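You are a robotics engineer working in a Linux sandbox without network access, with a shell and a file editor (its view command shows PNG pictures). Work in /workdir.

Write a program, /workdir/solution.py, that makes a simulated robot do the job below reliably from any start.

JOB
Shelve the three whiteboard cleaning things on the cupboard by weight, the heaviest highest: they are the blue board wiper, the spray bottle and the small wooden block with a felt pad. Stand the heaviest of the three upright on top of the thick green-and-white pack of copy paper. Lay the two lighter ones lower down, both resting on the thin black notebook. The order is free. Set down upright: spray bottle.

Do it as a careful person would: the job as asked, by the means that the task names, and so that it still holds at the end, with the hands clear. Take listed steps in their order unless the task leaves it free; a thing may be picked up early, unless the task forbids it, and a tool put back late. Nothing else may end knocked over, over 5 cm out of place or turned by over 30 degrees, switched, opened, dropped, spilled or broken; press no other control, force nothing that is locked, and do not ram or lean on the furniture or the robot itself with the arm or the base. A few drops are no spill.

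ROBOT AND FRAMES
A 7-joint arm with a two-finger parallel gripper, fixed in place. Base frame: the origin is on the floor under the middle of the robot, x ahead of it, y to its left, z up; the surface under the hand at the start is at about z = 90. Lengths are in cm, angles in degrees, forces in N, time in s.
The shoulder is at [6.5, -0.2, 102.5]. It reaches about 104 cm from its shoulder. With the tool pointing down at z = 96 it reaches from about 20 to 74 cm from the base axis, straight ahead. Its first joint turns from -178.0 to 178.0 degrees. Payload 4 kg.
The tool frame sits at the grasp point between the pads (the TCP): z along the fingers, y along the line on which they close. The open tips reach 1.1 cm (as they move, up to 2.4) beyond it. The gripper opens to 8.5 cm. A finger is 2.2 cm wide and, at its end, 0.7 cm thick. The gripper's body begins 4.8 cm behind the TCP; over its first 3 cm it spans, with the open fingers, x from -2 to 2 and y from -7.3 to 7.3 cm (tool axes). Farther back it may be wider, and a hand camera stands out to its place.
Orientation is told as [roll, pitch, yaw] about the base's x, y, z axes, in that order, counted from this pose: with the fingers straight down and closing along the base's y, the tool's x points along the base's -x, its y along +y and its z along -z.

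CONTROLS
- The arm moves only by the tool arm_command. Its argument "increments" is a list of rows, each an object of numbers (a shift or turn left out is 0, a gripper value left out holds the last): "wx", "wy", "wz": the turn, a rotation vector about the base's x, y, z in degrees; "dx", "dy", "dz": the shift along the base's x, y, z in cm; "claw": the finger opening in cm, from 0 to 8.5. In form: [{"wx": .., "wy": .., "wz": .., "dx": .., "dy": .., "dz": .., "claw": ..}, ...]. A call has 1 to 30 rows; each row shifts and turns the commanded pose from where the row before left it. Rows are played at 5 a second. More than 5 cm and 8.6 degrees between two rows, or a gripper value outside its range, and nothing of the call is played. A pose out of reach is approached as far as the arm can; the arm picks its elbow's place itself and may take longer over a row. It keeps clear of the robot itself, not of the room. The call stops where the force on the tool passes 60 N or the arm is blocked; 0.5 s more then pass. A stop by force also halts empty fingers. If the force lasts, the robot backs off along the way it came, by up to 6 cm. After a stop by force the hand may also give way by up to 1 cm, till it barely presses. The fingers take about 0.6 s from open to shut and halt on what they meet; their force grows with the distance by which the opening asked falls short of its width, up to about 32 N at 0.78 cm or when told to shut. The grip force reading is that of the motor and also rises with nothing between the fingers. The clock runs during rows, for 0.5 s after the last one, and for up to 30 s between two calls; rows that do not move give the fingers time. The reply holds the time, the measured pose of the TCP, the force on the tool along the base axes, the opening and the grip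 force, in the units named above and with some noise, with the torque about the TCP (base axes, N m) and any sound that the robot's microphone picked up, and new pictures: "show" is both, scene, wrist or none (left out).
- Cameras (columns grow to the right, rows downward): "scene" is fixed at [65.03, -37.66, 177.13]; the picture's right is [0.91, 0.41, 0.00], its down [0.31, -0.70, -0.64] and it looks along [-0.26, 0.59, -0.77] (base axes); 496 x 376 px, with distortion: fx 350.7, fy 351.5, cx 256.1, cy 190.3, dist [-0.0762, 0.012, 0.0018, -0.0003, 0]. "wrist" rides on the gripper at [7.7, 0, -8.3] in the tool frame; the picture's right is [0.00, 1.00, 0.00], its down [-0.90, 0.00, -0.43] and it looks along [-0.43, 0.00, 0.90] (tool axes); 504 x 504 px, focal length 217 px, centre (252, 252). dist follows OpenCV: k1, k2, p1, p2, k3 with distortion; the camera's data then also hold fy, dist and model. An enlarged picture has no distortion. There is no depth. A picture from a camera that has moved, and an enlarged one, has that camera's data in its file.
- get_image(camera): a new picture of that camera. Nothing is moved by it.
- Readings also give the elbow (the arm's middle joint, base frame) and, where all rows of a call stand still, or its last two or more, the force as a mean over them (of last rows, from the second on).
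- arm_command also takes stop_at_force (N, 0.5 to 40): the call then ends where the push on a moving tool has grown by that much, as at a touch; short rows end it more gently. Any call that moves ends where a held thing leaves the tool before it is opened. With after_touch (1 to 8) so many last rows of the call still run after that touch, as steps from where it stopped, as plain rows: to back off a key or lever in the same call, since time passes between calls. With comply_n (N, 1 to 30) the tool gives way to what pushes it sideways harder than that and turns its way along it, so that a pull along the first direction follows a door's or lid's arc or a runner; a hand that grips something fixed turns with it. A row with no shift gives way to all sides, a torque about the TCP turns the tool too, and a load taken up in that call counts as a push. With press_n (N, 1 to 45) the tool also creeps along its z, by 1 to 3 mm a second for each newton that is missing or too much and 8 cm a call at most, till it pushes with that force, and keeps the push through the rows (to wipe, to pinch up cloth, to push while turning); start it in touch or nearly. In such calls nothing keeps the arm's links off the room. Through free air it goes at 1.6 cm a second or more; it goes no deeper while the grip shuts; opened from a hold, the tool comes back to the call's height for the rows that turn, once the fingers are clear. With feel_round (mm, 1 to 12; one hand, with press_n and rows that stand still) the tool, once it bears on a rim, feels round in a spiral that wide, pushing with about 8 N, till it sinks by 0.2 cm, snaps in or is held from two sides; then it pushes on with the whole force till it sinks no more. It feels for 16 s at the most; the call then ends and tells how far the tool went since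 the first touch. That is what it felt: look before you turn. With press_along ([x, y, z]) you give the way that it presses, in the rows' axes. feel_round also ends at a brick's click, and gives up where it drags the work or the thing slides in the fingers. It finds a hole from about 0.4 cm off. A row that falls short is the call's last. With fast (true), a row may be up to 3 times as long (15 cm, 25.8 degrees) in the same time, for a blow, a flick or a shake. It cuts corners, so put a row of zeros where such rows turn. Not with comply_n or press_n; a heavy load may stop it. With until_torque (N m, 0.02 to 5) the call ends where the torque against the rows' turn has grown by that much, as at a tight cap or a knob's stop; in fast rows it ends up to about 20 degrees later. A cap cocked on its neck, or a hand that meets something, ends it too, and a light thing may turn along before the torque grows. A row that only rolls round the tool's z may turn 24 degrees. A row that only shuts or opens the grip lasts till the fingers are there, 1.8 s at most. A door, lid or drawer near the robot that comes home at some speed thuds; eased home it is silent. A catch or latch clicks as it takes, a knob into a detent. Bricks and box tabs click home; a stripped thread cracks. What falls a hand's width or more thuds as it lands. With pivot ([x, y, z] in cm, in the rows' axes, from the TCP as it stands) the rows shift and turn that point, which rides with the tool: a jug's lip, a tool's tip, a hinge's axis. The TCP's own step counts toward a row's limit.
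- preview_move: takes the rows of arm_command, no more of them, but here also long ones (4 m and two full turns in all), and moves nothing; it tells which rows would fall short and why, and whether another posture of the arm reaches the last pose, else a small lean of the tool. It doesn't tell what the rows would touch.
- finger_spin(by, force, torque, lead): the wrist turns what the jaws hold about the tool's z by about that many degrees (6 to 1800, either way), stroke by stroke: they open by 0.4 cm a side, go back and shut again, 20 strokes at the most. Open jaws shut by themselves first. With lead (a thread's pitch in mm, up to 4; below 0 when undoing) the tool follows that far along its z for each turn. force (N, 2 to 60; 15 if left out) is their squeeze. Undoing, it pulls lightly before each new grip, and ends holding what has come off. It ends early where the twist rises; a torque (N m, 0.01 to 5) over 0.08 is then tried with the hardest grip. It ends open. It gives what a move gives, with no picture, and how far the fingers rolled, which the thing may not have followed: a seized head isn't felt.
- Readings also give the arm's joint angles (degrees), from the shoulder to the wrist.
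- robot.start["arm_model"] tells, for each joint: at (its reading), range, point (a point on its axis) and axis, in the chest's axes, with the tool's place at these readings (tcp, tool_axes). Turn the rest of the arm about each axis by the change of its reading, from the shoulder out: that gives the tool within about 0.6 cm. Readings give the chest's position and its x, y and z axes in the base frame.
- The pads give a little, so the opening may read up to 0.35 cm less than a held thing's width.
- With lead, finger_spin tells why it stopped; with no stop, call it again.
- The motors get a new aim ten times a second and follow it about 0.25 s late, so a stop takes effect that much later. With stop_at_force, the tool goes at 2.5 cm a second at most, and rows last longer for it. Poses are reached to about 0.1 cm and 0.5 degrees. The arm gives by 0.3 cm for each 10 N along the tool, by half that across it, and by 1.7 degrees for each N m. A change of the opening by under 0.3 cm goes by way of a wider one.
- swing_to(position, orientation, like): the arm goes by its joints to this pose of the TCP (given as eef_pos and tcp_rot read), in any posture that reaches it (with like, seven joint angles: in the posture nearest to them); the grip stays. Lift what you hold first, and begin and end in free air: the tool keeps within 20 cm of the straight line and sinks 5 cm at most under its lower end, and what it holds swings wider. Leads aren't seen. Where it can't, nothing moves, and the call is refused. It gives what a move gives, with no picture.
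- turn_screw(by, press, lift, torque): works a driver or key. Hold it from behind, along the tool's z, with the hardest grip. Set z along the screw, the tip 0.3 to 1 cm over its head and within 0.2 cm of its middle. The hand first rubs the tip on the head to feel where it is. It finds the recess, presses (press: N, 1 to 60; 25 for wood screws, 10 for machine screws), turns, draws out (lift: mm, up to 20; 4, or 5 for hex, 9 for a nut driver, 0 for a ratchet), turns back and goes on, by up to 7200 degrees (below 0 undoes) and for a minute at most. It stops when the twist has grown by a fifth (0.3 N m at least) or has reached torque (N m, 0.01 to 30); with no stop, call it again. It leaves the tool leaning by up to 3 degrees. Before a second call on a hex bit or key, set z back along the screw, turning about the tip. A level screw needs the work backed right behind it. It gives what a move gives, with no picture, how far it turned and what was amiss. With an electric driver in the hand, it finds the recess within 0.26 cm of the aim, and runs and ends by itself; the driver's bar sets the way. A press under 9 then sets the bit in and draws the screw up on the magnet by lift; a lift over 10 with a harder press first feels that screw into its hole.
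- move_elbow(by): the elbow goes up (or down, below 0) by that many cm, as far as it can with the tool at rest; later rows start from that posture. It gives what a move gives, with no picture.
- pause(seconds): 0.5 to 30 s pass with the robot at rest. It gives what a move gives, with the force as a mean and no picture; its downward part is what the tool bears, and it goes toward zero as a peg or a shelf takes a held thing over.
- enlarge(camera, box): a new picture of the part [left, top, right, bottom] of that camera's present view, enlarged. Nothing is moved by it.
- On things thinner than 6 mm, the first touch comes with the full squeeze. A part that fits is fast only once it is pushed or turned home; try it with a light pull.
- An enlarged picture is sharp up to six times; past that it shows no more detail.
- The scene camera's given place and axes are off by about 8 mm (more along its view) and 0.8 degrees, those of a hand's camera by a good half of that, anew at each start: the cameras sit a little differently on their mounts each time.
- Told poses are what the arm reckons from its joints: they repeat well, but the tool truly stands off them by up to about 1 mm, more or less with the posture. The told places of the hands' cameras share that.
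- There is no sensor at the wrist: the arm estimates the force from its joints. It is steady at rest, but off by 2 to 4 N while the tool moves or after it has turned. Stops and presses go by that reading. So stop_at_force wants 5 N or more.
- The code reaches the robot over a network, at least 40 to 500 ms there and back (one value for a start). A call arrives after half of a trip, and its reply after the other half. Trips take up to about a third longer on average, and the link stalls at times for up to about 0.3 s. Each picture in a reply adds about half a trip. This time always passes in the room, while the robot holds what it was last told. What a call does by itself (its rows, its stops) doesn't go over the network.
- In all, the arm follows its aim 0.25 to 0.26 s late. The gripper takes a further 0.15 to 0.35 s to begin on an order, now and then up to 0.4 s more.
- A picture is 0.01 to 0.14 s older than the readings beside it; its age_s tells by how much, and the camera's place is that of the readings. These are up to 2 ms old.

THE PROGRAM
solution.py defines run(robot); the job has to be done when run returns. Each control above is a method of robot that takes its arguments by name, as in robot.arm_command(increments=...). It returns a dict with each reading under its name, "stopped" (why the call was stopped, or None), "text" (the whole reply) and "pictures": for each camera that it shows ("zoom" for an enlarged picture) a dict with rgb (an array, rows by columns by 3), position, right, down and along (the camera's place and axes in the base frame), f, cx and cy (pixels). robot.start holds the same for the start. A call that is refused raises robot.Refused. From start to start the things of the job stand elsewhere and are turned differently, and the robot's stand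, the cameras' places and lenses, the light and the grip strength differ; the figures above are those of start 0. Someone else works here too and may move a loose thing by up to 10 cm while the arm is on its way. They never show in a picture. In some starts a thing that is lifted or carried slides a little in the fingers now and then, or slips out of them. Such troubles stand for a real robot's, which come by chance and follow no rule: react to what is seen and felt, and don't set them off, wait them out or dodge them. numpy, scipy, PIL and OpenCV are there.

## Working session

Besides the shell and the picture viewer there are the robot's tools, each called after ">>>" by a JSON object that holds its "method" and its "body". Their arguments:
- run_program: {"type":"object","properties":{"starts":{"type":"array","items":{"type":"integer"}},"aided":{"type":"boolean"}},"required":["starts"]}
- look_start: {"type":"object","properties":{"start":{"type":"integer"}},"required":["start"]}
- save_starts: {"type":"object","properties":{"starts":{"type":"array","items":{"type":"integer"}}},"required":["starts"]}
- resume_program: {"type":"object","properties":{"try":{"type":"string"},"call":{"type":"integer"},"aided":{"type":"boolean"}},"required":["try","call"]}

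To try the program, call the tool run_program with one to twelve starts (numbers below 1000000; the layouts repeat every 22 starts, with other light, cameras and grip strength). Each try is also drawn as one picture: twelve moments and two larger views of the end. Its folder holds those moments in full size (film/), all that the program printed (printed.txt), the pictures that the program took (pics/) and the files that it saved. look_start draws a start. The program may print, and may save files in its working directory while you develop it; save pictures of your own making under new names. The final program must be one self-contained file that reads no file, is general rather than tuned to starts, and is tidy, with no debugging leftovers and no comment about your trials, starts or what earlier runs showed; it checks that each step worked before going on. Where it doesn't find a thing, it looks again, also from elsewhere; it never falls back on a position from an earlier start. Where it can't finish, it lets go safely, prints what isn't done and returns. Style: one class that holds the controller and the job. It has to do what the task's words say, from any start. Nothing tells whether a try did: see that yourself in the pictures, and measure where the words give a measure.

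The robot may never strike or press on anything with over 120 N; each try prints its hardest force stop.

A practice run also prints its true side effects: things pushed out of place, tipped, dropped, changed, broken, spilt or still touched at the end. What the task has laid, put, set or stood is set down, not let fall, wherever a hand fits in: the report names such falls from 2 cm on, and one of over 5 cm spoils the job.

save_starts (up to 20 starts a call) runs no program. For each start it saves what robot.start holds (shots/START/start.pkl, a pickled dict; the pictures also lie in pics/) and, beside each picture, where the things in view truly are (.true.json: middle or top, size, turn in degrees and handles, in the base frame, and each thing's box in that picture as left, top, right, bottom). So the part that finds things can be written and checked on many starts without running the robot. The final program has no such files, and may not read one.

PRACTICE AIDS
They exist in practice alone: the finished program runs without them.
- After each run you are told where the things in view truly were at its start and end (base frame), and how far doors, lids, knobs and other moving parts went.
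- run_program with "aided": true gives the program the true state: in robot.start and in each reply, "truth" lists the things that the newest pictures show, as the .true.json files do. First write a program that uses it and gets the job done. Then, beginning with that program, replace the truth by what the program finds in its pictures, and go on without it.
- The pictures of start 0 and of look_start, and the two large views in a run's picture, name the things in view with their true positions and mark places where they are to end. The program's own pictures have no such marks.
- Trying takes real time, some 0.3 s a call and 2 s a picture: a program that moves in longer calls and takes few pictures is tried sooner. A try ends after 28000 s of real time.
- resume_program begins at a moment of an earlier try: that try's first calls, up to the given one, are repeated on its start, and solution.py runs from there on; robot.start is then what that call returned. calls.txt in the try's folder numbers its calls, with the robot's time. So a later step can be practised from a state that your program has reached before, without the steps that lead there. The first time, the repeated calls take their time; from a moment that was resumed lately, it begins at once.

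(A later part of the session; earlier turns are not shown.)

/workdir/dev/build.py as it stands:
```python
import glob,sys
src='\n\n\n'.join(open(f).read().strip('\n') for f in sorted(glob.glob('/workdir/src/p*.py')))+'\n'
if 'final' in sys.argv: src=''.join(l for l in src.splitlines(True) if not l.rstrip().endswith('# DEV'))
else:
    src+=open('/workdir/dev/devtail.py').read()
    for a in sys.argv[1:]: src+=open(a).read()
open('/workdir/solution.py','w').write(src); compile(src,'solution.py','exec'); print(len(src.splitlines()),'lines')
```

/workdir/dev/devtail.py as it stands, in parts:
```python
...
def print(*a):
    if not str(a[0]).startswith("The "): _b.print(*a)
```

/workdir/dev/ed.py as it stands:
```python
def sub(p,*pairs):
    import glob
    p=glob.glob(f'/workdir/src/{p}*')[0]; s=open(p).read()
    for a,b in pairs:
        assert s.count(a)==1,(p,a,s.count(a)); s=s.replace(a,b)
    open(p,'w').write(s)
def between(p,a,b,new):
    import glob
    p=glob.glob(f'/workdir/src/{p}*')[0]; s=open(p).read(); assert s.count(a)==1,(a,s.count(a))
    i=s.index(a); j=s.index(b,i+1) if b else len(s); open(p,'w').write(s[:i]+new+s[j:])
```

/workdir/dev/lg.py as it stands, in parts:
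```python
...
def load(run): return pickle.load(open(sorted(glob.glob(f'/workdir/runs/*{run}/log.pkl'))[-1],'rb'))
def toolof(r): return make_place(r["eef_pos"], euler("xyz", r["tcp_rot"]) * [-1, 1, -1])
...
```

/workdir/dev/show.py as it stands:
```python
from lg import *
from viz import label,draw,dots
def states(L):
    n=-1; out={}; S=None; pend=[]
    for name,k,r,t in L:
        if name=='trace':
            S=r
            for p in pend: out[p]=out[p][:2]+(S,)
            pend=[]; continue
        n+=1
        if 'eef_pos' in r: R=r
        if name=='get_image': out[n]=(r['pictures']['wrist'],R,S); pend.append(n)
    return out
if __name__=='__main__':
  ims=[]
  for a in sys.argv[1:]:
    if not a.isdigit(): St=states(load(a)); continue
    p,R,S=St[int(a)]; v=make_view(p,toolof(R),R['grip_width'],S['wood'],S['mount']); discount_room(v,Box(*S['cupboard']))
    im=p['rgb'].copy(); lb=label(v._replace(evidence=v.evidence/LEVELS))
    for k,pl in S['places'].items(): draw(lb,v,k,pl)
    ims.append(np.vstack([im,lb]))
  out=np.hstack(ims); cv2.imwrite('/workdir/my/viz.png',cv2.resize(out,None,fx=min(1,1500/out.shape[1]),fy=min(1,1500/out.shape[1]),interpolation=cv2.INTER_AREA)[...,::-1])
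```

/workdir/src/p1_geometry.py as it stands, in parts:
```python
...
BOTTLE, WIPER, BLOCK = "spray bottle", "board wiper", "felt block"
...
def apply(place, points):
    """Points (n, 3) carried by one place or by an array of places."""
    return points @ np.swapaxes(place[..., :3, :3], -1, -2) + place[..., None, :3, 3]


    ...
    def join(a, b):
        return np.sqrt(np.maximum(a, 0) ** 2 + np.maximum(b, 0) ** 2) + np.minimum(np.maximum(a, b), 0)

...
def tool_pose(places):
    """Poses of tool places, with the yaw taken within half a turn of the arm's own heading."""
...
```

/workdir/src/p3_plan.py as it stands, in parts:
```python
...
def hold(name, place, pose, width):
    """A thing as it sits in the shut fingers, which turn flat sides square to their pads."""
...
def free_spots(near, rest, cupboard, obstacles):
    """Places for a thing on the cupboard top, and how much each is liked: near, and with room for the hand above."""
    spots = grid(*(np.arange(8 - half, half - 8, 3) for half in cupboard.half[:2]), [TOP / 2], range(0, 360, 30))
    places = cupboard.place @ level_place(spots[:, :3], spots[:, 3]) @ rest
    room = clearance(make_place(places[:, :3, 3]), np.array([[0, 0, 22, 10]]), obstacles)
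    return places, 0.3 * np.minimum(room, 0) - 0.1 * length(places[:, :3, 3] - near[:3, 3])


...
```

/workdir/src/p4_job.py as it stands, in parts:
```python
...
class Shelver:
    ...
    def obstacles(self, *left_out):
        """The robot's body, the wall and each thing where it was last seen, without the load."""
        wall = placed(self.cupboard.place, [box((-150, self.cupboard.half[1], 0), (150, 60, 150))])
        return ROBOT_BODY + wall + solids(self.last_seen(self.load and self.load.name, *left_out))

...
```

>>> {"method": "run_program", "body": {"starts": [138,59,125,160,169,182,191,204], "aided": true}}

```text
start 138: the program ran to its end; ended at 64 s after 32 calls; force stops 0; side effects: spray is still touched; picture: runs/021_start138/film.png
truly, at the start (base frame, cm): alcohol spray bottle middle [55.5, 21.7, 101.2], turned 0.0 degrees; ream of paper middle [42.6, -36.6, 92.6], turned -13.0 degrees; felt cleaning block middle [39.7, 23.3, 91.2], turned 35.0 degrees; notebook middle [40.7, -5.7, 90.6], turned 36.0 degrees; board wiper middle [36.8, 36.1, 91.3], turned 28.0 degrees; alcohol spray bottle trigger middle [52.4, 21.7, 108.0], turned to -0.0 degrees (shut 0.0, open 20.0); glue stick middle [45.3, 13.0, 94.8], turned 0.0 degrees; book middle [54.3, 27.6, 101.7], turned -90.0 degrees; book middle [54.3, 31.3, 101.7], turned -90.0 degrees; book middle [54.3, 35.0, 101.7], turned -90.0 degrees
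truly, at the end (base frame, cm): alcohol spray bottle middle [55.3, 21.7, 104.7], turned 0.0 degrees; ream of paper middle [42.6, -36.6, 92.6], turned -13.0 degrees; felt cleaning block middle [39.7, 23.3, 91.2], turned 35.0 degrees; notebook middle [40.7, -5.7, 90.6], turned 36.0 degrees; board wiper middle [36.8, 36.1, 91.3], turned 28.0 degrees; alcohol spray bottle trigger middle [52.2, 21.8, 111.5], turned to -0.0 degrees (shut 0.0, open 20.0); book middle [54.3, 27.6, 101.7], turned -90.0 degrees; book middle [54.3, 31.3, 101.7], turned -90.0 degrees; book middle [54.3, 35.0, 101.7], turned -90.0 degrees; glue stick middle [45.3, 13.0, 94.8], turned 0.0 degrees
truly, parts that move: alcohol spray bottle trigger turns from 0 (shut) to 20 (open) degrees: -0 at the start, -0 to -0 on the way, -0 at the end
Traceback (most recent call last):
  File "solution.py", line 1412, in run
    s.work()
    ~~~~~~^^
  File "solution.py", line 1380, in work
    self.attempt(self.shelve, name)
    ~~~~~~~~~~~~^^^^^^^^^^^^^^^^^^^
  File "solution.py", line 1358, in attempt
    if self.succeeds(step, *arguments) or self.mount is None:
       ~~~~~~~~~~~~~^^^^^^^^^^^^^^^^^^
  File "solution.py", line 1350, in succeeds
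    step(*arguments)
    ~~~~^^^^^^^^^^^^
  File "solution.py", line 1337, in shelve
    self.put_away(aside=self.regripping)
    ~~~~~~~~~~~~~^^^^^^^^^^^^^^^^^^^^^^^
  File "solution.py", line 1317, in put_away
    spots = free_spots(self.tool @ seat, self.load.rest, self.cupboard)
TypeError: free_spots() missing 1 required positional argument: 'obstacles'

start 59: the program ran to its end; ended at 51 s after 26 calls; force stops 0; side effects: spray is still touched; picture: runs/021_start59/film.png
truly, at the start (base frame, cm): alcohol spray bottle middle [45.3, 60.5, 101.2], turned -39.0 degrees; ream of paper middle [62.4, 18.1, 92.6], turned -129.0 degrees; felt cleaning block middle [34.5, 52.6, 91.2], turned -87.0 degrees; notebook middle [40.2, 32.1, 90.6], turned 149.0 degrees; board wiper middle [9.6, 53.2, 91.3], turned 134.0 degrees; glue stick middle [26.4, 44.8, 94.8], turned 45.0 degrees; book middle [22.4, 61.4, 101.7], turned -45.0 degrees; book middle [19.8, 64.1, 101.7], turned -45.0 degrees; alcohol spray bottle trigger middle [42.9, 62.4, 108.0], turned to -0.0 degrees (shut 0.0, open 20.0); book middle [17.2, 66.7, 101.7], turned -45.0 degrees
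truly, at the end (base frame, cm): alcohol spray bottle middle [45.3, 60.6, 104.8], turned -39.0 degrees; ream of paper middle [62.4, 18.1, 92.6], turned -129.0 degrees; felt cleaning block middle [34.5, 52.6, 91.2], turned -87.0 degrees; notebook middle [40.2, 32.1, 90.6], turned 149.0 degrees; board wiper middle [9.6, 53.2, 91.3], turned 134.0 degrees; alcohol spray bottle trigger middle [42.9, 62.7, 111.5], turned to -0.0 degrees (shut 0.0, open 20.0); book middle [22.4, 61.4, 101.7], turned -45.0 degrees; book middle [19.8, 64.1, 101.7], turned -45.0 degrees; glue stick middle [26.4, 44.8, 94.8], turned 45.0 degrees; book middle [17.2, 66.7, 101.7], turned -45.0 degrees
truly, parts that move: alcohol spray bottle trigger turns from 0 (shut) to 20 (open) degrees: -0 at the start, -0 to -0 on the way, -0 at the end
Traceback (most recent call last):
  File "solution.py", line 1412, in run
    s.work()
    ~~~~~~^^
  File "solution.py", line 1380, in work
    self.attempt(self.shelve, name)
    ~~~~~~~~~~~~^^^^^^^^^^^^^^^^^^^
  File "solution.py", line 1358, in attempt
    if self.succeeds(step, *arguments) or self.mount is None:
       ~~~~~~~~~~~~~^^^^^^^^^^^^^^^^^^
  File "solution.py", line 1350, in succeeds
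    step(*arguments)
    ~~~~^^^^^^^^^^^^
  File "solution.py", line 1337, in shelve
    self.put_away(aside=self.regripping)
    ~~~~~~~~~~~~~^^^^^^^^^^^^^^^^^^^^^^^
  File "solution.py", line 1317, in put_away
    spots = free_spots(self.tool @ seat, self.load.rest, self.cupboard)
TypeError: free_spots() missing 1 required positional argument: 'obstacles'

start 125: the program ran to its end; ended at 52 s after 26 calls; force stops 0; side effects: spray is still touched; picture: runs/021_start125/film.png
truly, at the start (base frame, cm): alcohol spray bottle middle [45.3, 60.5, 101.2], turned -39.0 degrees; ream of paper middle [62.4, 18.1, 92.6], turned -129.0 degrees; felt cleaning block middle [34.5, 52.6, 91.2], turned -87.0 degrees; notebook middle [40.2, 32.1, 90.6], turned 149.0 degrees; board wiper middle [9.6, 53.2, 91.3], turned 134.0 degrees; glue stick middle [26.4, 44.8, 94.8], turned 45.0 degrees
truly, at the end (base frame, cm): alcohol spray bottle middle [45.3, 60.6, 104.8], turned -40.0 degrees; ream of paper middle [62.4, 18.1, 92.6], turned -129.0 degrees; felt cleaning block middle [34.5, 52.6, 91.2], turned -87.0 degrees; notebook middle [40.2, 32.1, 90.6], turned 149.0 degrees; board wiper middle [9.6, 53.2, 91.3], turned 134.0 degrees; alcohol spray bottle trigger middle [43.0, 62.7, 111.6], turned to -0.0 degrees (shut 0.0, open 20.0); book middle [22.4, 61.4, 101.7], turned -45.0 degrees; book middle [19.8, 64.1, 101.7], turned -45.0 degrees; glue stick middle [26.4, 44.8, 94.8], turned 45.0 degrees; book middle [17.2, 66.7, 101.7], turned -45.0 degrees
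truly, parts that move: alcohol spray bottle trigger turns from 0 (shut) to 20 (open) degrees: -0 at the start, -0 to -0 on the way, -0 at the end
Traceback (most recent call last):
  File "solution.py", line 1412, in run
    s.work()
    ~~~~~~^^
  File "solution.py", line 1380, in work
    self.attempt(self.shelve, name)
    ~~~~~~~~~~~~^^^^^^^^^^^^^^^^^^^
  File "solution.py", line 1358, in attempt
    if self.succeeds(step, *arguments) or self.mount is None:
       ~~~~~~~~~~~~~^^^^^^^^^^^^^^^^^^
  File "solution.py", line 1350, in succeeds
    step(*arguments)
    ~~~~^^^^^^^^^^^^
  File "solution.py", line 1337, in shelve
    self.put_away(aside=self.regripping)
    ~~~~~~~~~~~~~^^^^^^^^^^^^^^^^^^^^^^^
  File "solution.py", line 1317, in put_away
    spots = free_spots(self.tool @ seat, self.load.rest, self.cupboard)
TypeError: free_spots() missing 1 required positional argument: 'obstacles'

start 160: the program ran to its end; ended at 54 s after 26 calls; force stops 0; side effects: spray is still touched; picture: runs/021_start160/film.png
truly, at the start (base frame, cm): alcohol spray bottle middle [55.5, 21.7, 101.2], turned 0.0 degrees; ream of paper middle [42.6, -36.6, 92.6], turned -13.0 degrees; felt cleaning block middle [39.7, 23.3, 91.2], turned 35.0 degrees; notebook middle [40.7, -5.7, 90.6], turned 36.0 degrees; board wiper middle [36.8, 36.1, 91.3], turned 28.0 degrees; glue stick middle [45.3, 13.0, 94.8], turned 0.0 degrees; alcohol spray bottle trigger middle [52.4, 21.7, 108.0], turned to -0.0 degrees (shut 0.0, open 20.0); book middle [54.3, 27.6, 101.7], turned -90.0 degrees; book middle [54.3, 31.3, 101.7], turned -90.0 degrees; book middle [54.3, 35.0, 101.7], turned -90.0 degrees
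truly, at the end (base frame, cm): alcohol spray bottle middle [55.6, 21.7, 104.7], turned 0.0 degrees; ream of paper middle [42.6, -36.6, 92.6], turned -13.0 degrees; felt cleaning block middle [39.7, 23.3, 91.2], turned 35.0 degrees; notebook middle [40.7, -5.7, 90.6], turned 36.0 degrees; board wiper middle [36.8, 36.1, 91.3], turned 28.0 degrees; alcohol spray bottle trigger middle [52.5, 21.7, 111.5], turned to -0.0 degrees (shut 0.0, open 20.0); book middle [54.3, 27.6, 101.7], turned -90.0 degrees; book middle [54.3, 31.3, 101.7], turned -90.0 degrees; book middle [54.3, 35.0, 101.7], turned -90.0 degrees; glue stick middle [45.3, 13.0, 94.8], turned 0.0 degrees
truly, parts that move: alcohol spray bottle trigger turns from 0 (shut) to 20 (open) degrees: -0 at the start, -0 to -0 on the way, -0 at the end
Traceback (most recent call last):
  File "solution.py", line 1412, in run
    s.work()
    ~~~~~~^^
  File "solution.py", line 1380, in work
    self.attempt(self.shelve, name)
    ~~~~~~~~~~~~^^^^^^^^^^^^^^^^^^^
  File "solution.py", line 1358, in attempt
    if self.succeeds(step, *arguments) or self.mount is None:
       ~~~~~~~~~~~~~^^^^^^^^^^^^^^^^^^
  File "solution.py", line 1350, in succeeds
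    step(*arguments)
    ~~~~^^^^^^^^^^^^
  File "solution.py", line 1337, in shelve
    self.put_away(aside=self.regripping)
    ~~~~~~~~~~~~~^^^^^^^^^^^^^^^^^^^^^^^
  File "solution.py", line 1317, in put_away
    spots = free_spots(self.tool @ seat, self.load.rest, self.cupboard)
TypeError: free_spots() missing 1 required positional argument: 'obstacles'

start 169: the program ran to its end; ended at 61 s after 26 calls; force stops 0; side effects: spray is still touched; picture: runs/021_start169/film.png
truly, at the start (base frame, cm): alcohol spray bottle middle [45.3, 60.5, 101.2], turned -39.0 degrees; ream of paper middle [62.4, 18.1, 92.6], turned -129.0 degrees; felt cleaning block middle [34.5, 52.6, 91.2], turned -87.0 degrees; notebook middle [40.2, 32.1, 90.6], turned 149.0 degrees; board wiper middle [9.6, 53.2, 91.3], turned 134.0 degrees; glue stick middle [26.4, 44.8, 94.8], turned 45.0 degrees; alcohol spray bottle trigger middle [42.9, 62.4, 108.0], turned to -0.0 degrees (shut 0.0, open 20.0); book middle [22.4, 61.4, 101.7], turned -45.0 degrees; book middle [19.8, 64.1, 101.7], turned -45.0 degrees
truly, at the end (base frame, cm): alcohol spray bottle middle [45.3, 60.4, 104.8], turned -38.0 degrees; ream of paper middle [62.4, 18.1, 92.6], turned -129.0 degrees; felt cleaning block middle [34.5, 52.6, 91.2], turned -87.0 degrees; notebook middle [40.2, 32.1, 90.6], turned 149.0 degrees; board wiper middle [9.6, 53.2, 91.3], turned 134.0 degrees; alcohol spray bottle trigger middle [43.0, 62.6, 111.5], turned to -0.0 degrees (shut 0.0, open 20.0); book middle [22.4, 61.4, 101.7], turned -45.0 degrees; book middle [19.8, 64.1, 101.7], turned -45.0 degrees; glue stick middle [26.4, 44.8, 94.8], turned 45.0 degrees; book middle [17.2, 66.7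, 101.7], turned -45.0 degrees
truly, parts that move: alcohol spray bottle trigger turns from 0 (shut) to 20 (open) degrees: -0 at the start, -0 to -0 on the way, -0 at the end
Traceback (most recent call last):
  File "solution.py", line 1412, in run
    s.work()
    ~~~~~~^^
  File "solution.py", line 1380, in work
    self.attempt(self.shelve, name)
    ~~~~~~~~~~~~^^^^^^^^^^^^^^^^^^^
  File "solution.py", line 1358, in attempt
    if self.succeeds(step, *arguments) or self.mount is None:
       ~~~~~~~~~~~~~^^^^^^^^^^^^^^^^^^
  File "solution.py", line 1350, in succeeds
    step(*arguments)
    ~~~~^^^^^^^^^^^^
  File "solution.py", line 1337, in shelve
    self.put_away(aside=self.regripping)
    ~~~~~~~~~~~~~^^^^^^^^^^^^^^^^^^^^^^^
  File "solution.py", line 1317, in put_away
    spots = free_spots(self.tool @ seat, self.load.rest, self.cupboard)
TypeError: free_spots() missing 1 required positional argument: 'obstacles'

start 182: the program ran to its end; ended at 84 s after 36 calls; force stops 0; side effects: spray is still touched; picture: runs/021_start182/film.png
truly, at the start (base frame, cm): alcohol spray bottle middle [55.5, 21.7, 101.2], turned 0.0 degrees; ream of paper middle [42.6, -36.6, 92.6], turned -13.0 degrees; felt cleaning block middle [39.7, 23.3, 91.2], turned 35.0 degrees; notebook middle [40.7, -5.7, 90.6], turned 36.0 degrees; board wiper middle [36.8, 36.1, 91.3], turned 28.0 degrees; glue stick middle [45.3, 13.0, 94.8], turned 0.0 degrees
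truly, at the end (base frame, cm): alcohol spray bottle middle [55.4, 21.8, 104.8], turned 0.0 degrees; ream of paper middle [42.6, -36.6, 92.6], turned -13.0 degrees; felt cleaning block middle [39.7, 23.3, 91.2], turned 35.0 degrees; notebook middle [40.7, -5.7, 90.6], turned 36.0 degrees; board wiper middle [36.8, 36.1, 91.3], turned 28.0 degrees; alcohol spray bottle trigger middle [52.3, 21.9, 111.6], turned to -0.0 degrees (shut 0.0, open 20.0); book middle [54.3, 27.6, 101.7], turned -90.0 degrees; book middle [54.3, 31.3, 101.7], turned -90.0 degrees; book middle [54.3, 35.0, 101.7], turned -90.0 degrees; glue stick middle [45.3, 13.0, 94.8], turned 0.0 degrees
truly, parts that move: alcohol spray bottle trigger turns from 0 (shut) to 20 (open) degrees: -0 at the start, -0 to -0 on the way, -0 at the end
Traceback (most recent call last):
  File "solution.py", line 1412, in run
    s.work()
    ~~~~~~^^
  File "solution.py", line 1380, in work
    self.attempt(self.shelve, name)
    ~~~~~~~~~~~~^^^^^^^^^^^^^^^^^^^
  File "solution.py", line 1358, in attempt
    if self.succeeds(step, *arguments) or self.mount is None:
       ~~~~~~~~~~~~~^^^^^^^^^^^^^^^^^^
  File "solution.py", line 1350, in succeeds
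    step(*arguments)
    ~~~~^^^^^^^^^^^^
  File "solution.py", line 1337, in shelve
    self.put_away(aside=self.regripping)
    ~~~~~~~~~~~~~^^^^^^^^^^^^^^^^^^^^^^^
  File "solution.py", line 1317, in put_away
    spots = free_spots(self.tool @ seat, self.load.rest, self.cupboard)
TypeError: free_spots() missing 1 required positional argument: 'obstacles'

start 191: the program ran to its end; ended at 60 s after 26 calls; force stops 0; side effects: spray is still touched; picture: runs/021_start191/film.png
truly, at the start (base frame, cm): alcohol spray bottle middle [45.3, 60.5, 101.2], turned -39.0 degrees; ream of paper middle [62.4, 18.1, 92.6], turned -129.0 degrees; felt cleaning block middle [34.5, 52.6, 91.2], turned -87.0 degrees; notebook middle [40.2, 32.1, 90.6], turned 149.0 degrees; board wiper middle [9.6, 53.2, 91.3], turned 134.0 degrees; glue stick middle [26.4, 44.8, 94.8], turned 45.0 degrees; book middle [22.4, 61.4, 101.7], turned -45.0 degrees; book middle [19.8, 64.1, 101.7], turned -45.0 degrees; alcohol spray bottle trigger middle [42.9, 62.4, 108.0], turned to -0.0 degrees (shut 0.0, open 20.0); book middle [17.2, 66.7, 101.7], turned -45.0 degrees
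truly, at the end (base frame, cm): alcohol spray bottle middle [45.2, 60.6, 104.8], turned -40.0 degrees; ream of paper middle [62.4, 18.1, 92.6], turned -129.0 degrees; felt cleaning block middle [34.5, 52.6, 91.2], turned -87.0 degrees; notebook middle [40.2, 32.1, 90.6], turned 149.0 degrees; board wiper middle [9.6, 53.2, 91.3], turned 134.0 degrees; alcohol spray bottle trigger middle [42.8, 62.7, 111.5], turned to -0.0 degrees (shut 0.0, open 20.0); book middle [22.4, 61.4, 101.7], turned -45.0 degrees; book middle [19.8, 64.1, 101.7], turned -45.0 degrees; glue stick middle [26.4, 44.8, 94.8], turned 45.0 degrees; book middle [17.2, 66.7, 101.7], turned -45.0 degrees
truly, parts that move: alcohol spray bottle trigger turns from 0 (shut) to 20 (open) degrees: -0 at the start, -0 to -0 on the way, -0 at the end
Traceback (most recent call last):
  File "solution.py", line 1412, in run
    s.work()
    ~~~~~~^^
  File "solution.py", line 1380, in work
    self.attempt(self.shelve, name)
    ~~~~~~~~~~~~^^^^^^^^^^^^^^^^^^^
  File "solution.py", line 1358, in attempt
    if self.succeeds(step, *arguments) or self.mount is None:
       ~~~~~~~~~~~~~^^^^^^^^^^^^^^^^^^
  File "solution.py", line 1350, in succeeds
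    step(*arguments)
    ~~~~^^^^^^^^^^^^
  File "solution.py", line 1337, in shelve
    self.put_away(aside=self.regripping)
    ~~~~~~~~~~~~~^^^^^^^^^^^^^^^^^^^^^^^
  File "solution.py", line 1317, in put_away
    spots = free_spots(self.tool @ seat, self.load.rest, self.cupboard)
TypeError: free_spots() missing 1 required positional argument: 'obstacles'

start 204: the program ran to its end; ended at 64 s after 32 calls; force stops 0; side effects: spray is still touched; picture: runs/021_start204/film.png
truly, at the start (base frame, cm): alcohol spray bottle middle [55.5, 21.7, 101.2], turned 0.0 degrees; ream of paper middle [42.6, -36.6, 92.6], turned -13.0 degrees; felt cleaning block middle [39.7, 23.3, 91.2], turned 35.0 degrees; notebook middle [40.7, -5.7, 90.6], turned 36.0 degrees; board wiper middle [36.8, 36.1, 91.3], turned 28.0 degrees; alcohol spray bottle trigger middle [52.4, 21.7, 108.0], turned to -0.0 degrees (shut 0.0, open 20.0); glue stick middle [45.3, 13.0, 94.8], turned 0.0 degrees; book middle [54.3, 27.6, 101.7], turned -90.0 degrees; book middle [54.3, 31.3, 101.7], turned -90.0 degrees; book middle [54.3, 35.0, 101.7], turned -90.0 degrees
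truly, at the end (base frame, cm): alcohol spray bottle middle [55.5, 21.7, 104.7], turned 0.0 degrees; ream of paper middle [42.6, -36.6, 92.6], turned -13.0 degrees; felt cleaning block middle [39.7, 23.3, 91.2], turned 35.0 degrees; notebook middle [40.7, -5.7, 90.6], turned 36.0 degrees; board wiper middle [36.8, 36.1, 91.3], turned 28.0 degrees; alcohol spray bottle trigger middle [52.5, 21.8, 111.5], turned to -0.0 degrees (shut 0.0, open 20.0); book middle [54.3, 27.6, 101.7], turned -90.0 degrees; book middle [54.3, 31.3, 101.7], turned -90.0 degrees; book middle [54.3, 35.0, 101.7], turned -90.0 degrees; glue stick middle [45.3, 13.0, 94.8], turned 0.0 degrees
truly, parts that move: alcohol spray bottle trigger turns from 0 (shut) to 20 (open) degrees: -0 at the start, -0 to -0 on the way, -0 at the end
Traceback (most recent call last):
  File "solution.py", line 1412, in run
    s.work()
    ~~~~~~^^
  File "solution.py", line 1380, in work
    self.attempt(self.shelve, name)
    ~~~~~~~~~~~~^^^^^^^^^^^^^^^^^^^
  File "solution.py", line 1358, in attempt
    if self.succeeds(step, *arguments) or self.mount is None:
       ~~~~~~~~~~~~~^^^^^^^^^^^^^^^^^^
  File "solution.py", line 1350, in succeeds
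    step(*arguments)
    ~~~~^^^^^^^^^^^^
  File "solution.py", line 1337, in shelve
    self.put_away(aside=self.regripping)
    ~~~~~~~~~~~~~^^^^^^^^^^^^^^^^^^^^^^^
  File "solution.py", line 1317, in put_away
    spots = free_spots(self.tool @ seat, self.load.rest, self.cupboard)
TypeError: free_spots() missing 1 required positional argument: 'obstacles'
```

```bash
cd /workdir/dev; cat > e4.py <<'E'
from ed import *
sub('p4',('spots = free_spots(self.tool @ seat, self.load.rest, self.cupboard)','spots = free_spots(self.tool @ seat, self.load.rest, self.cupboard, self.obstacles())'))
E
python3 e4.py; python3 build.py
cat > lint.py <<'E'
import ast,inspect,glob,builtins,re,symtable
src='\n\n\n'.join(open(f).read().strip('\n') for f in sorted(glob.glob('/workdir/src/p*.py')))+'\n'
src=''.join(l for l in src.splitlines(True) if not l.rstrip().endswith('# DEV'))
G={}; exec(src,G); tree=ast.parse(src)
for n in ast.walk(tree):
    if isinstance(n,ast.Call) and not any(isinstance(a,ast.Starred) for a in n.args):
        f=None; pre=[]
        if isinstance(n.func,ast.Name) and inspect.isfunction(G.get(n.func.id)): f=G[n.func.id]
        if isinstance(n.func,ast.Attribute) and getattr(n.func.value,'id','')=='self':
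            f=getattr(G['Shelver'],n.func.attr,None); pre=[0]
            if f is None: print('no method',n.func.attr)
        if f:
            try: inspect.signature(f).bind(*pre,*n.args,**{k.arg:0 for k in n.keywords if k.arg})
            except TypeError as e: print(n.lineno,f.__name__,e)
def walk(t):
    for s in t.get_symbols():
        if s.is_global() and s.is_referenced() and s.get_name() not in G and not hasattr(builtins,s.get_name()): print('undefined',s.get_name(),t.get_name())
    for c in t.get_children(): walk(c)
walk(symtable.symtable(src,'s','exec'))
for f in ast.walk(tree):
    if isinstance(f,ast.FunctionDef):
        st={n.id for n in ast.walk(f) if isinstance(n,ast.Name) and isinstance(n.ctx,ast.Store)}|{a.arg for a in f.args.args}
        ld={n.id for n in ast.walk(f) if isinstance(n,ast.Name) and isinstance(n.ctx,ast.Load)}
        if st-ld-{'_','self'}: print('unused local',f.name,st-ld-{'_','self'})
        if st&set(G): print('shadows',f.name,st&set(G))
for k in list(G)+[k for k in vars(G['Shelver']) if not k.startswith('__')]:
    if not k.startswith('__') and len(re.findall(r'\b'+k+r'\b',src))<2: print('unused',k)
for i,l in enumerate(src.splitlines()):
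    if len(l)>120: print('long',i+1,l[:40])
E
python3 lint.py; rm -rf ../runs/021*/log.pkl
```

```text
1418 lines
shadows grain_matches {'reach'}
unused run
```

>>> {"method": "run_program", "body": {"starts": [138,59], "aided": true}}

```text
start 138: the program ran to its end; ended at 253 s after 140 calls; force stops 0; side effects: none; picture: runs/022_start138/film.png
truly, at the start (base frame, cm): alcohol spray bottle middle [55.5, 21.7, 101.2], turned 0.0 degrees; ream of paper middle [42.6, -36.6, 92.6], turned -13.0 degrees; felt cleaning block middle [39.7, 23.3, 91.2], turned 35.0 degrees; notebook middle [40.7, -5.7, 90.6], turned 36.0 degrees; board wiper middle [36.8, 36.1, 91.3], turned 28.0 degrees; alcohol spray bottle trigger middle [52.4, 21.7, 108.0], turned to -0.0 degrees (shut 0.0, open 20.0); glue stick middle [45.3, 13.0, 94.8], turned 0.0 degrees; book middle [54.3, 27.6, 101.7], turned -90.0 degrees; book middle [54.3, 31.3, 101.7], turned -90.0 degrees; book middle [54.3, 35.0, 101.7], turned -90.0 degrees
truly, at the end (base frame, cm): alcohol spray bottle middle [42.2, -36.2, 106.4], turned -43.0 degrees; ream of paper middle [42.6, -36.6, 92.6], turned -13.0 degrees; felt cleaning block middle [40.1, -0.9, 92.5], turned -56.0 degrees; notebook middle [40.7, -5.7, 90.6], turned 35.0 degrees; board wiper middle [43.9, -9.4, 92.6], turned 36.0 degrees; alcohol spray bottle trigger middle [39.9, -34.1, 113.2], turned to -0.0 degrees (shut 0.0, open 20.0); glue stick middle [45.3, 13.0, 94.8], turned 0.0 degrees
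truly, parts that move: alcohol spray bottle trigger turns from 0 (shut) to 20 (open) degrees: -0 at the start, -0 to -0 on the way, -0 at the end

start 59: the program ran to its end; ended at 326 s after 171 calls; force stops 0; side effects: none; picture: runs/022_start59/film.png
truly, at the start (base frame, cm): alcohol spray bottle middle [45.3, 60.5, 101.2], turned -39.0 degrees; ream of paper middle [62.4, 18.1, 92.6], turned -129.0 degrees; felt cleaning block middle [34.5, 52.6, 91.2], turned -87.0 degrees; notebook middle [40.2, 32.1, 90.6], turned 149.0 degrees; board wiper middle [9.6, 53.2, 91.3], turned 134.0 degrees; glue stick middle [26.4, 44.8, 94.8], turned 45.0 degrees; book middle [22.4, 61.4, 101.7], turned -45.0 degrees; book middle [19.8, 64.1, 101.7], turned -45.0 degrees; alcohol spray bottle trigger middle [42.9, 62.4, 108.0], turned to -0.0 degrees (shut 0.0, open 20.0); book middle [17.2, 66.7, 101.7], turned -45.0 degrees
truly, at the end (base frame, cm): alcohol spray bottle middle [61.9, 18.8, 106.4], turned -24.0 degrees; ream of paper middle [62.4, 18.1, 92.6], turned -129.0 degrees; felt cleaning block middle [39.5, 27.7, 92.5], turned -121.0 degrees; notebook middle [40.2, 32.1, 90.6], turned 149.0 degrees; board wiper middle [42.5, 36.1, 92.6], turned 150.0 degrees; glue stick middle [26.4, 44.8, 94.8], turned 45.0 degrees; book middle [22.4, 61.4, 101.7], turned -45.0 degrees; book middle [19.8, 64.1, 101.7], turned -45.0 degrees; book middle [17.2, 66.7, 101.7], turned -45.0 degrees
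truly, parts that move: alcohol spray bottle trigger turns from 0 (shut) to 20 (open) degrees: -0 at the start, -0 to -0 on the way, -0 at the end
Setback: the board wiper slipped out of the fingers
Setback: the board wiper is no longer where it was
```

```bash
cd /workdir/dev; python3 audit.py 022; python3 lg.py 022_start138 28 62 | grep -v get_i | cut -c1-120; python3 lg.py 022_start59 22 90 | grep -v get_i | cut -c1-120 | grep -v " G "
```

```text
022_start138 inset [6.2, 1.5, 2.6] tilt [0, 0, 0] ['n80', 'h15'] err 1.0/3 0.2/0 0.1/1 0.3/1 | near  | finds 10book? 16book cpu 52
022_start59 inset [6.0, 1.9, 2.8] tilt [0, 0, 0] ['n80', 'h35'] err 0.1/-3 0.2/-1 0.1/-0 0.2/-0 0.3/-0 | near book 0.2@109 | finds 95boar 106boar cpu 66
28 arm_c 6 G t61 [ 55.9  21.6 105.   80.2   0.2  79.9] w 3.81 fz -0.6 
30 arm_c 2 claw t64 [ 55.9  21.6 105.1  80.1   0.1  80. ] w 2.75 fz 0.6 
31 arm_c 7  t66 [ 55.9  21.7 108.6  80.2  -0.1  79.9] w 2.75 fz -7.6 
   release spray bottle [ 58.4  15.  105.1  78.4   0.   80. ] [ 4.5  2.7 -0.8]
33 arm_c 8  t68 [ 58.4  15.  108.5  78.6   0.1  79.8] w 2.75 fz -5.3 
35 arm_c 24 G t73 [ 58.4  15.  105.1  78.2   0.1  79.8] w 2.75 fz -5.2 stopped in row 17: the force on the tool changed 
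36 arm_c 11 G t74 [ 58.4  15.  105.1  78.2   0.1  79.8] w 2.75 fz -4.4 stopped in row 3: the force on the tool changed b
37 arm_c 2 claw t75 [ 58.4  15.  105.1  78.2   0.1  79.8] w 4.48 fz -0.6 
38 arm_c 6 G t77 [ 58.4  14.9 103.6  78.7  -0.2  80. ] w 4.51 fz 1.3 
39 arm_c 2 claw t79 [ 58.4  14.9 103.6  78.7  -0.2  80. ] w 8.53 fz 1.4 
40 arm_c 3 G t80 [ 58.3  14.9 102.9  78.6  -0.2  80. ] w 8.53 fz 0.5 
41 arm_c 11  t83 [ 56.4   5.2 104.7  78.7  -0.2  80. ] w 8.53 fz -0.4 
   grip spray bottle [ 58.5  15.5 111.4  -0.1   0.   15. ] [8.4 2.4 6. ]
43 arm_c 2 claw t85 [ 56.4   5.3 104.7  78.7  -0.2  80. ] w 8.53 fz -0.4 
44 arm_c 5  t87 [ 56.7   5.5 111.8  64.7  -0.7  72.7] w 8.53 fz 0.2 
46 arm_c 13  t92 [ 57.7  10.5 119.6  33.1   1.6  44.8] w 8.53 fz 2.2 
48 arm_c 13  t96 [ 56.   15.4 121.   -0.   -0.1  15.1] w 8.53 fz 2.5 
50 arm_c 6 G t99 [ 56.6  15.3 118.6  -4.2  -0.1  15. ] w 8.53 fz 1.5 
52 arm_c 6 G t102 [ 57.3  15.2 116.1  -3.6  -0.1  15. ] w 8.53 fz -0.5 
54 arm_c 6 G t105 [ 58.   15.2 113.8  -3.6  -0.1  14.9] w 8.53 fz 2.0 
56 arm_c 6 G t108 [ 58.9  15.1 111.4  -3.6  -0.1  15. ] w 8.53 fz -0.1 
58 arm_c 2 claw t110 [ 58.8  15.1 111.5  -3.6   0.   15. ] w 2.4 fz 0.0 
59 arm_c 7  t112 [ 58.8  15.1 114.9  -3.6  -0.1  15. ] w 2.4 fz -6.5 
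   release spray bottle [ 42.9 -36.9 116.6 -42.9   0.   15. ] [ 6.4  2.4 -0.3]
61 arm_c 20  t118 [ 53.5  -2.3 116.7 -16.6   0.1  15. ] w 2.4 fz -6.2 
24 arm_c 2 claw t51 [ 45.9  59.  105.2  88.4  -0.1  80.2] w 2.79 fz 1.6 
25 arm_c 7  t53 [ 46.   59.  108.6  88.5  -0.1  80.1] w 2.79 fz -2.6 
   release spray bottle [ 46.1  51.4 105.2 114.5   0.   80. ] [ 4.5  2.7 -0.9]
27 arm_c 9  t56 [ 46.   51.4 108.7 114.8  -0.1  79.9] w 2.79 fz -3.0 
31 arm_c 2 claw t64 [ 46.   51.4 105.2 114.7   0.   80. ] w 4.51 fz -2.7 
33 arm_c 2 claw t68 [ 46.1  51.4 103.7 114.3   0.1  79.9] w 8.53 fz 0.2 
35 arm_c 11  t72 [ 50.2  42.4 104.8 114.2   0.1  79.9] w 8.53 fz 0.3 
   grip spray bottle [ 46.2  52.2 111.4  -1.    0.   35. ] [8.4 2.4 5. ]
37 arm_c 2 claw t75 [ 50.2  42.4 104.8 114.2   0.1  79.9] w 8.53 fz 0.2 
38 arm_c 17  t79 [ 45.5  47.3 117.2  59.4   0.8  53.8] w 8.53 fz 0.6 
40 arm_c 16  t84 [ 40.5  52.3 119.5  -0.9  -0.   35.1] w 8.53 fz -0.7 
50 arm_c 2 claw t99 [ 46.5  52.  111.4   1.1   0.1  35. ] w 2.39 fz 2.5 
51 arm_c 7  t101 [ 46.5  52.  114.8   1.2   0.1  35. ] w 2.39 fz -5.5 
   release spray bottle [ 62.7  18.3 116.6 -23.8   0.   35. ] [ 6.4  2.4 -0. ]
53 arm_c 13  t106 [ 49.8  41.8 118.8  -3.3   0.   35.1] w 2.39 fz -6.6 
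55 arm_c 15  t110 [ 56.2  30.  119.4 -13.6   0.   35. ] w 2.39 fz -4.9 
57 arm_c 15  t115 [ 62.7  18.3 120.  -24.    0.2  35. ] w 2.39 fz -5.9 
61 arm_c 2 claw t122 [ 62.7  18.3 116.7 -24.    0.2  35. ] w 6.36 fz 0.6 
62 arm_c 11  t125 [ 57.4  20.7 124.9 -23.9   0.2  35.1] w 6.36 fz -0.4 
   grip board wiper [  9.4  53.1  92.8 -46.5   5.   10. ] [6.8 5.2 3.9]
64 arm_c 2 claw t130 [ 57.4  20.7 124.8 -24.    0.2  35. ] w 6.85 fz -0.2 
65 arm_c 9  t133 [ 40.9  30.  118.2 -27.4   2.   20. ] w 6.85 fz 0.2 
67 arm_c 9  t136 [ 24.4  39.2 111.6 -31.4   3.9   4.5] w 6.85 fz -0.4 
69 arm_c 9  t140 [  7.9  48.5 104.9 -35.1   5.6 -10.7] w 6.85 fz 0.4 
71 arm_c 7  t143 [  7.5  53.8 102.6 -46.4   4.9  10.1] w 6.85 fz 1.7 
81 arm_c 2 claw t156 [  9.3  53.3  92.8 -46.4   4.9  10. ] w 5.31 fz -0.7 
82 arm_c 7  t159 [  9.3  53.2  96.2 -46.4   5.   10. ] w 0.0 fz -1.4 stopped in row 7: the held thing left the tool; the
83 arm_c 11  t162 [  7.5  53.9 106.1 -46.4   5.   10. ] w 0.0 fz -0.4 
85 arm_c 9  t166 [  7.6  50.8 109.  -17.1   2.3   0.6] w 0.0 fz -0.7 
87 arm_c 11  t169 [ 16.1  47.5 118.5  24.9   1.1  12.3] w 0.0 fz 1.2 
89 arm_c 11  t173 [ 24.6  44.2 128.   67.    0.2  24.1] w 0.0 fz -0.4 
```

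```bash
cd /workdir/dev; python3 lg.py 020_start110 22 34 -v | grep -v get_i | cut -c1-170; cat > tr.py <<'E'
from lg import *
L=load(sys.argv[1]); n=-1; last={}
for name,k,r,t in L:
    if name!='trace': n+=1
    for th in r.get('truth',[]):
        if 'yaw' not in th or th['name']=='book': continue
        key=(th['centre'],th['yaw'],th['tilt'])
        if last.get(th['name'])!=key and int(sys.argv[2])<=n<=int(sys.argv[3]): print(n,th['name'],key)
        last[th['name']]=key
E
python3 tr.py 020_start110 1 40; python3 lg.py 022_start59 94 120 | grep -v get_i | cut -c1-140; python3 tr.py 022_start59 80 120
```

```text
22 arm_c 2 claw t44 [ 22.4  49.3 111.2  72.5   0.   25. ] w 2.4 fz -0.4 stopped in row 2: the held thing left the tool; the commande
23 arm_c 7  t46 [ 22.4  49.3 114.8  72.5   0.   25. ] w 2.4 fz -5.6 
       note 0.93>0.93(0.7) 0.1; book 0.53>0.53(0.9) 0.0; boar 0.65>0.65(1.0) 0.0;
   release spray bottle [ 69.   12.2 116.6  15.4   0.   25. ] [ 6.4  2.4 -0. ]
25 arm_c 16  t51 [ 14.6  42.  115.4 130.9   0.3  24.8] w 2.4 fz -5.2 
       book 0.18>0.30(0.8) 0.5; boar 0.68>0.76(0.8) 0.9;
27 arm_c 19  t56 [ 29.9  33.  116.9  98.3   0.3  24.9] w 2.4 fz -6.5 
       note 0.91>0.91(0.8) 0.3; boar 0.65>0.68(1.0) 0.6; glue 0.59>0.76(0.5) 0.2; felt -0.60>0.65(0.7) 4.8;
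29 arm_c 19  t61 [ 45.   24.  118.5  65.4   0.   24.9] w 2.4 fz -6.2 
       pack 0.69>0.69(0.9) 0.3; note 0.82>0.91(0.5) 0.6; glue 0.49>0.51(1.0) 0.2; felt -0.13>0.53(1.0) 5.3;
   find felt block (array([22.92, 30.42, 90.  ]), np.float64(1.0), array([ 0.02,  0.22, -1.5 ]))
   release spray bottle [ 69.   12.1 116.6  15.3   0.   25. ] [ 6.4  2.4 -0.1]
31 arm_c 11  t65 [ 53.8  19.6 119.6  40.4   0.1  24.9] w 2.4 fz -5.8 
       pack 0.62>0.64(0.8) 0.5; note 0.89>0.91(0.9) 0.6; glue 0.39>0.41(0.8) 0.3;
33 arm_c 18  t70 [ 69.   12.3 119.9  15.5   0.   24.9] w 2.4 fz -5.6 
22 alcohol spray bottle ([22.8, 50.5, 101.2], -107.0, 0)
23 alcohol spray bottle ([22.7, 50.5, 102.9], -107.0, 0)
25 alcohol spray bottle ([13.7, 42.8, 102.9], -49.0, 0)
27 alcohol spray bottle ([29.6, 34.1, 104.4], -82.0, 0)
27 felt cleaning block ([22.9, 30.2, 91.2], 111.0, 0)
29 alcohol spray bottle ([45.4, 25.1, 106.0], -115.0, 0)
30 alcohol spray bottle ([45.4, 25.2, 106.0], -115.0, 0)
31 alcohol spray bottle ([54.6, 20.5, 107.1], -139.0, 0)
32 alcohol spray bottle ([54.7, 20.5, 107.1], -139.0, 0)
33 alcohol spray bottle ([70.1, 12.7, 107.4], -164.0, 0)
35 alcohol spray bottle ([70.1, 12.7, 106.4], -164.0, 0)
94 arm_c 10  t183 [ 52.9  10.2 128.   12.3   0.1  24. ] w 8.53 fz 0.3 
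   find board wiper (array([ 9.24, 52.88, 90.  ]), np.float64(1.0), array([-0.06, -0.02, -0.01]))
   grip board wiper [  9.4  52.8  92.5 134.    0.   10. ] [7.4 5.2 4. ]
96 arm_c 2 claw t192 [ 52.9  10.2 128.   12.4   0.   24.1] w 7.43 fz -0.3 
97 arm_c 9  t195 [ 38.6  22.6 120.5  47.3  -0.8  19.4] w 7.43 fz -0.3 
99 arm_c 9  t198 [ 24.4  35.  112.9  82.8  -1.5  14.6] w 7.43 fz -1.2 
101 arm_c 9  t202 [ 10.2  47.4 105.4 118.   -2.1  10. ] w 7.43 fz 0.0 
103 arm_c 4  t204 [ 10.5  51.5 102.3 134.1  -0.1  10. ] w 7.43 fz -0.5 
105 arm_c 5 G t206 [ 10.3  51.6  99.8 133.5  -0.1  10. ] w 7.43 fz 1.1 
   find board wiper (array([ 3.89, 55.29, 90.  ]), np.float64(1.0), array([-0.01, -0.11, -0.45]))
107 arm_c 11  t210 [ 11.4  50.4 109.7 133.5  -0.1  10. ] w 7.43 fz -1.5 
   grip board wiper [  3.8  55.2  92.4 -45.3   0.   -0. ] [8.4 5.2 5.7]
109 arm_c 2 claw t214 [ 11.4  50.4 109.7 133.5  -0.2  10. ] w 8.44 fz -1.2 
110 arm_c 27  t220 [  6.7  44.6 110.6  20.8  -6.3  -2.3] w 8.44 fz -0.4 
112 arm_c 15  t224 [  3.7  55.2 102.3 -45.2  -0.2  -0.1] w 8.44 fz 0.7 
114 arm_c 6 G t227 [  3.2  55.5  99.8 -46.2  -0.2  -0.1] w 8.44 fz -1.0 
116 arm_c 6 G t229 [  3.2  55.5  97.3 -46.7  -0.2  -0.1] w 8.44 fz 0.8 
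118 arm_c 6 G t232 [  2.5  55.9  94.8 -46.2  -0.2  -0.1] w 8.44 fz 0.2 
120 arm_c 6 G t234 [  2.4  55.9  92.2 -46.3  -0.2  -0.1] w 8.44 fz 0.3 
81 board wiper ([9.5, 53.2, 91.4], 133.0, 0)
82 board wiper ([9.3, 52.9, 91.3], 134.0, 0)
105 board wiper ([4.8, 54.9, 91.3], 134.0, 0)
106 board wiper ([3.9, 55.4, 91.3], 134.0, 0)
107 board wiper ([2.7, 55.9, 91.3], 134.0, 0)
```

```bash
cd /workdir/dev; cat > slide.py <<'E'
from lg import *
out=[]
for f in sorted(sum([glob.glob(f'/workdir/runs/{a}*/log.pkl') for a in sys.argv[1:]],[])):
    L=pickle.load(open(f,'rb')); n=-1; S=None; seat0=None; row=[]; cur=None; B=None; tilt=0
    for name,k,r,t in L:
        if name=='trace':
            S=r
            if k[0]=='grip': cur=k[1]; G=k[2]
            continue
        n+=1
        if 'eef_pos' in r: R=r
        seen=[th for th in r.get('truth',[]) if th['name']=='alcohol spray bottle']
        if seen: B=seen[0]
        if name=='arm_command' and 'claw' in k['increments'][0]:
            seat0=None
            if k['increments'][0]['claw']==0 and cur==BOTTLE and B['tilt']<10 and R['grip_width']>1:
                seat0=apply(np.linalg.inv(toolof(R)),np.array([B['centre']]))[0]; ld=hold(BOTTLE,S['places'][BOTTLE],tool_pose(toolof(R)),G[2]); row.append('| %s%.0f%s'%('h' if G[2]==2.4 else 'n',G[0][5],'N' if ld.seat[0,0]>0 else 'T'))
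        if name=='get_image' and seat0 is not None and R['grip_width']>1 and seen:
            d=np.array(B['centre'])-apply(toolof(R),seat0[None])[0]
            row.append('%d:%.1f/%d'%(n,d[2],B['tilt']))
            out.append((f.split('/')[3],n,(r['pictures']['wrist'],toolof(R),R['grip_width']),S['wood'],S['mount'],S['cupboard'],tuple(ld),B,d))
    print(f.split('/')[3][:3],f.split('start')[1][:-8],*row)
pickle.dump(out,open('slide.pkl','wb')); print(len(out))
E
python3 slide.py 013 014 015 020 022 | awk '/:-[1-9]|:-0\.[5-9]|\/[4-9]|\/[1-9][0-9]/ || NF==1'; python3 show.py 020_start110 21 24 26 28 34
```

```text
013 14 | h30N 25:-0.7/0 27:-1.3/1 29:-1.3/1
013 20 | h35T 25:0.0/0 27:0.0/0 | h30T 54:-3.5/0 | h30T 85:0.0/0
013 21 | h20N 25:0.0/0 27:0.0/0 29:-0.0/0 31:-1.3/0
014 47 | n80T 29:-0.0/8 31:0.0/8 33:0.0/8
014 71 | n80T 27:-0.0/0 29:-0.2/4 31:-0.1/4 33:-0.1/4
015 22 | h25N | h25N | h25N 75:0.0/0 77:0.0/0 79:0.1/0 81:-0.7/0
015 33 | h-25T | h25N 130:-0.7/1 132:-0.6/1
015 41 | h35T 27:-0.0/0 29:0.0/0 31:-0.0/0 33:-0.7/2
015 71 | h25N 25:0.1/0 27:-0.6/0 29:-0.6/0
020 110 | h25N 24:-1.8/0 26:-2.4/0 28:-2.5/0 30:-2.5/0 32:-2.4/0 34:-2.5/0
020 138 | n80T 32:-0.0/0 | h30T 105:-0.0/0 107:0.0/0 109:-0.6/1
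151
```

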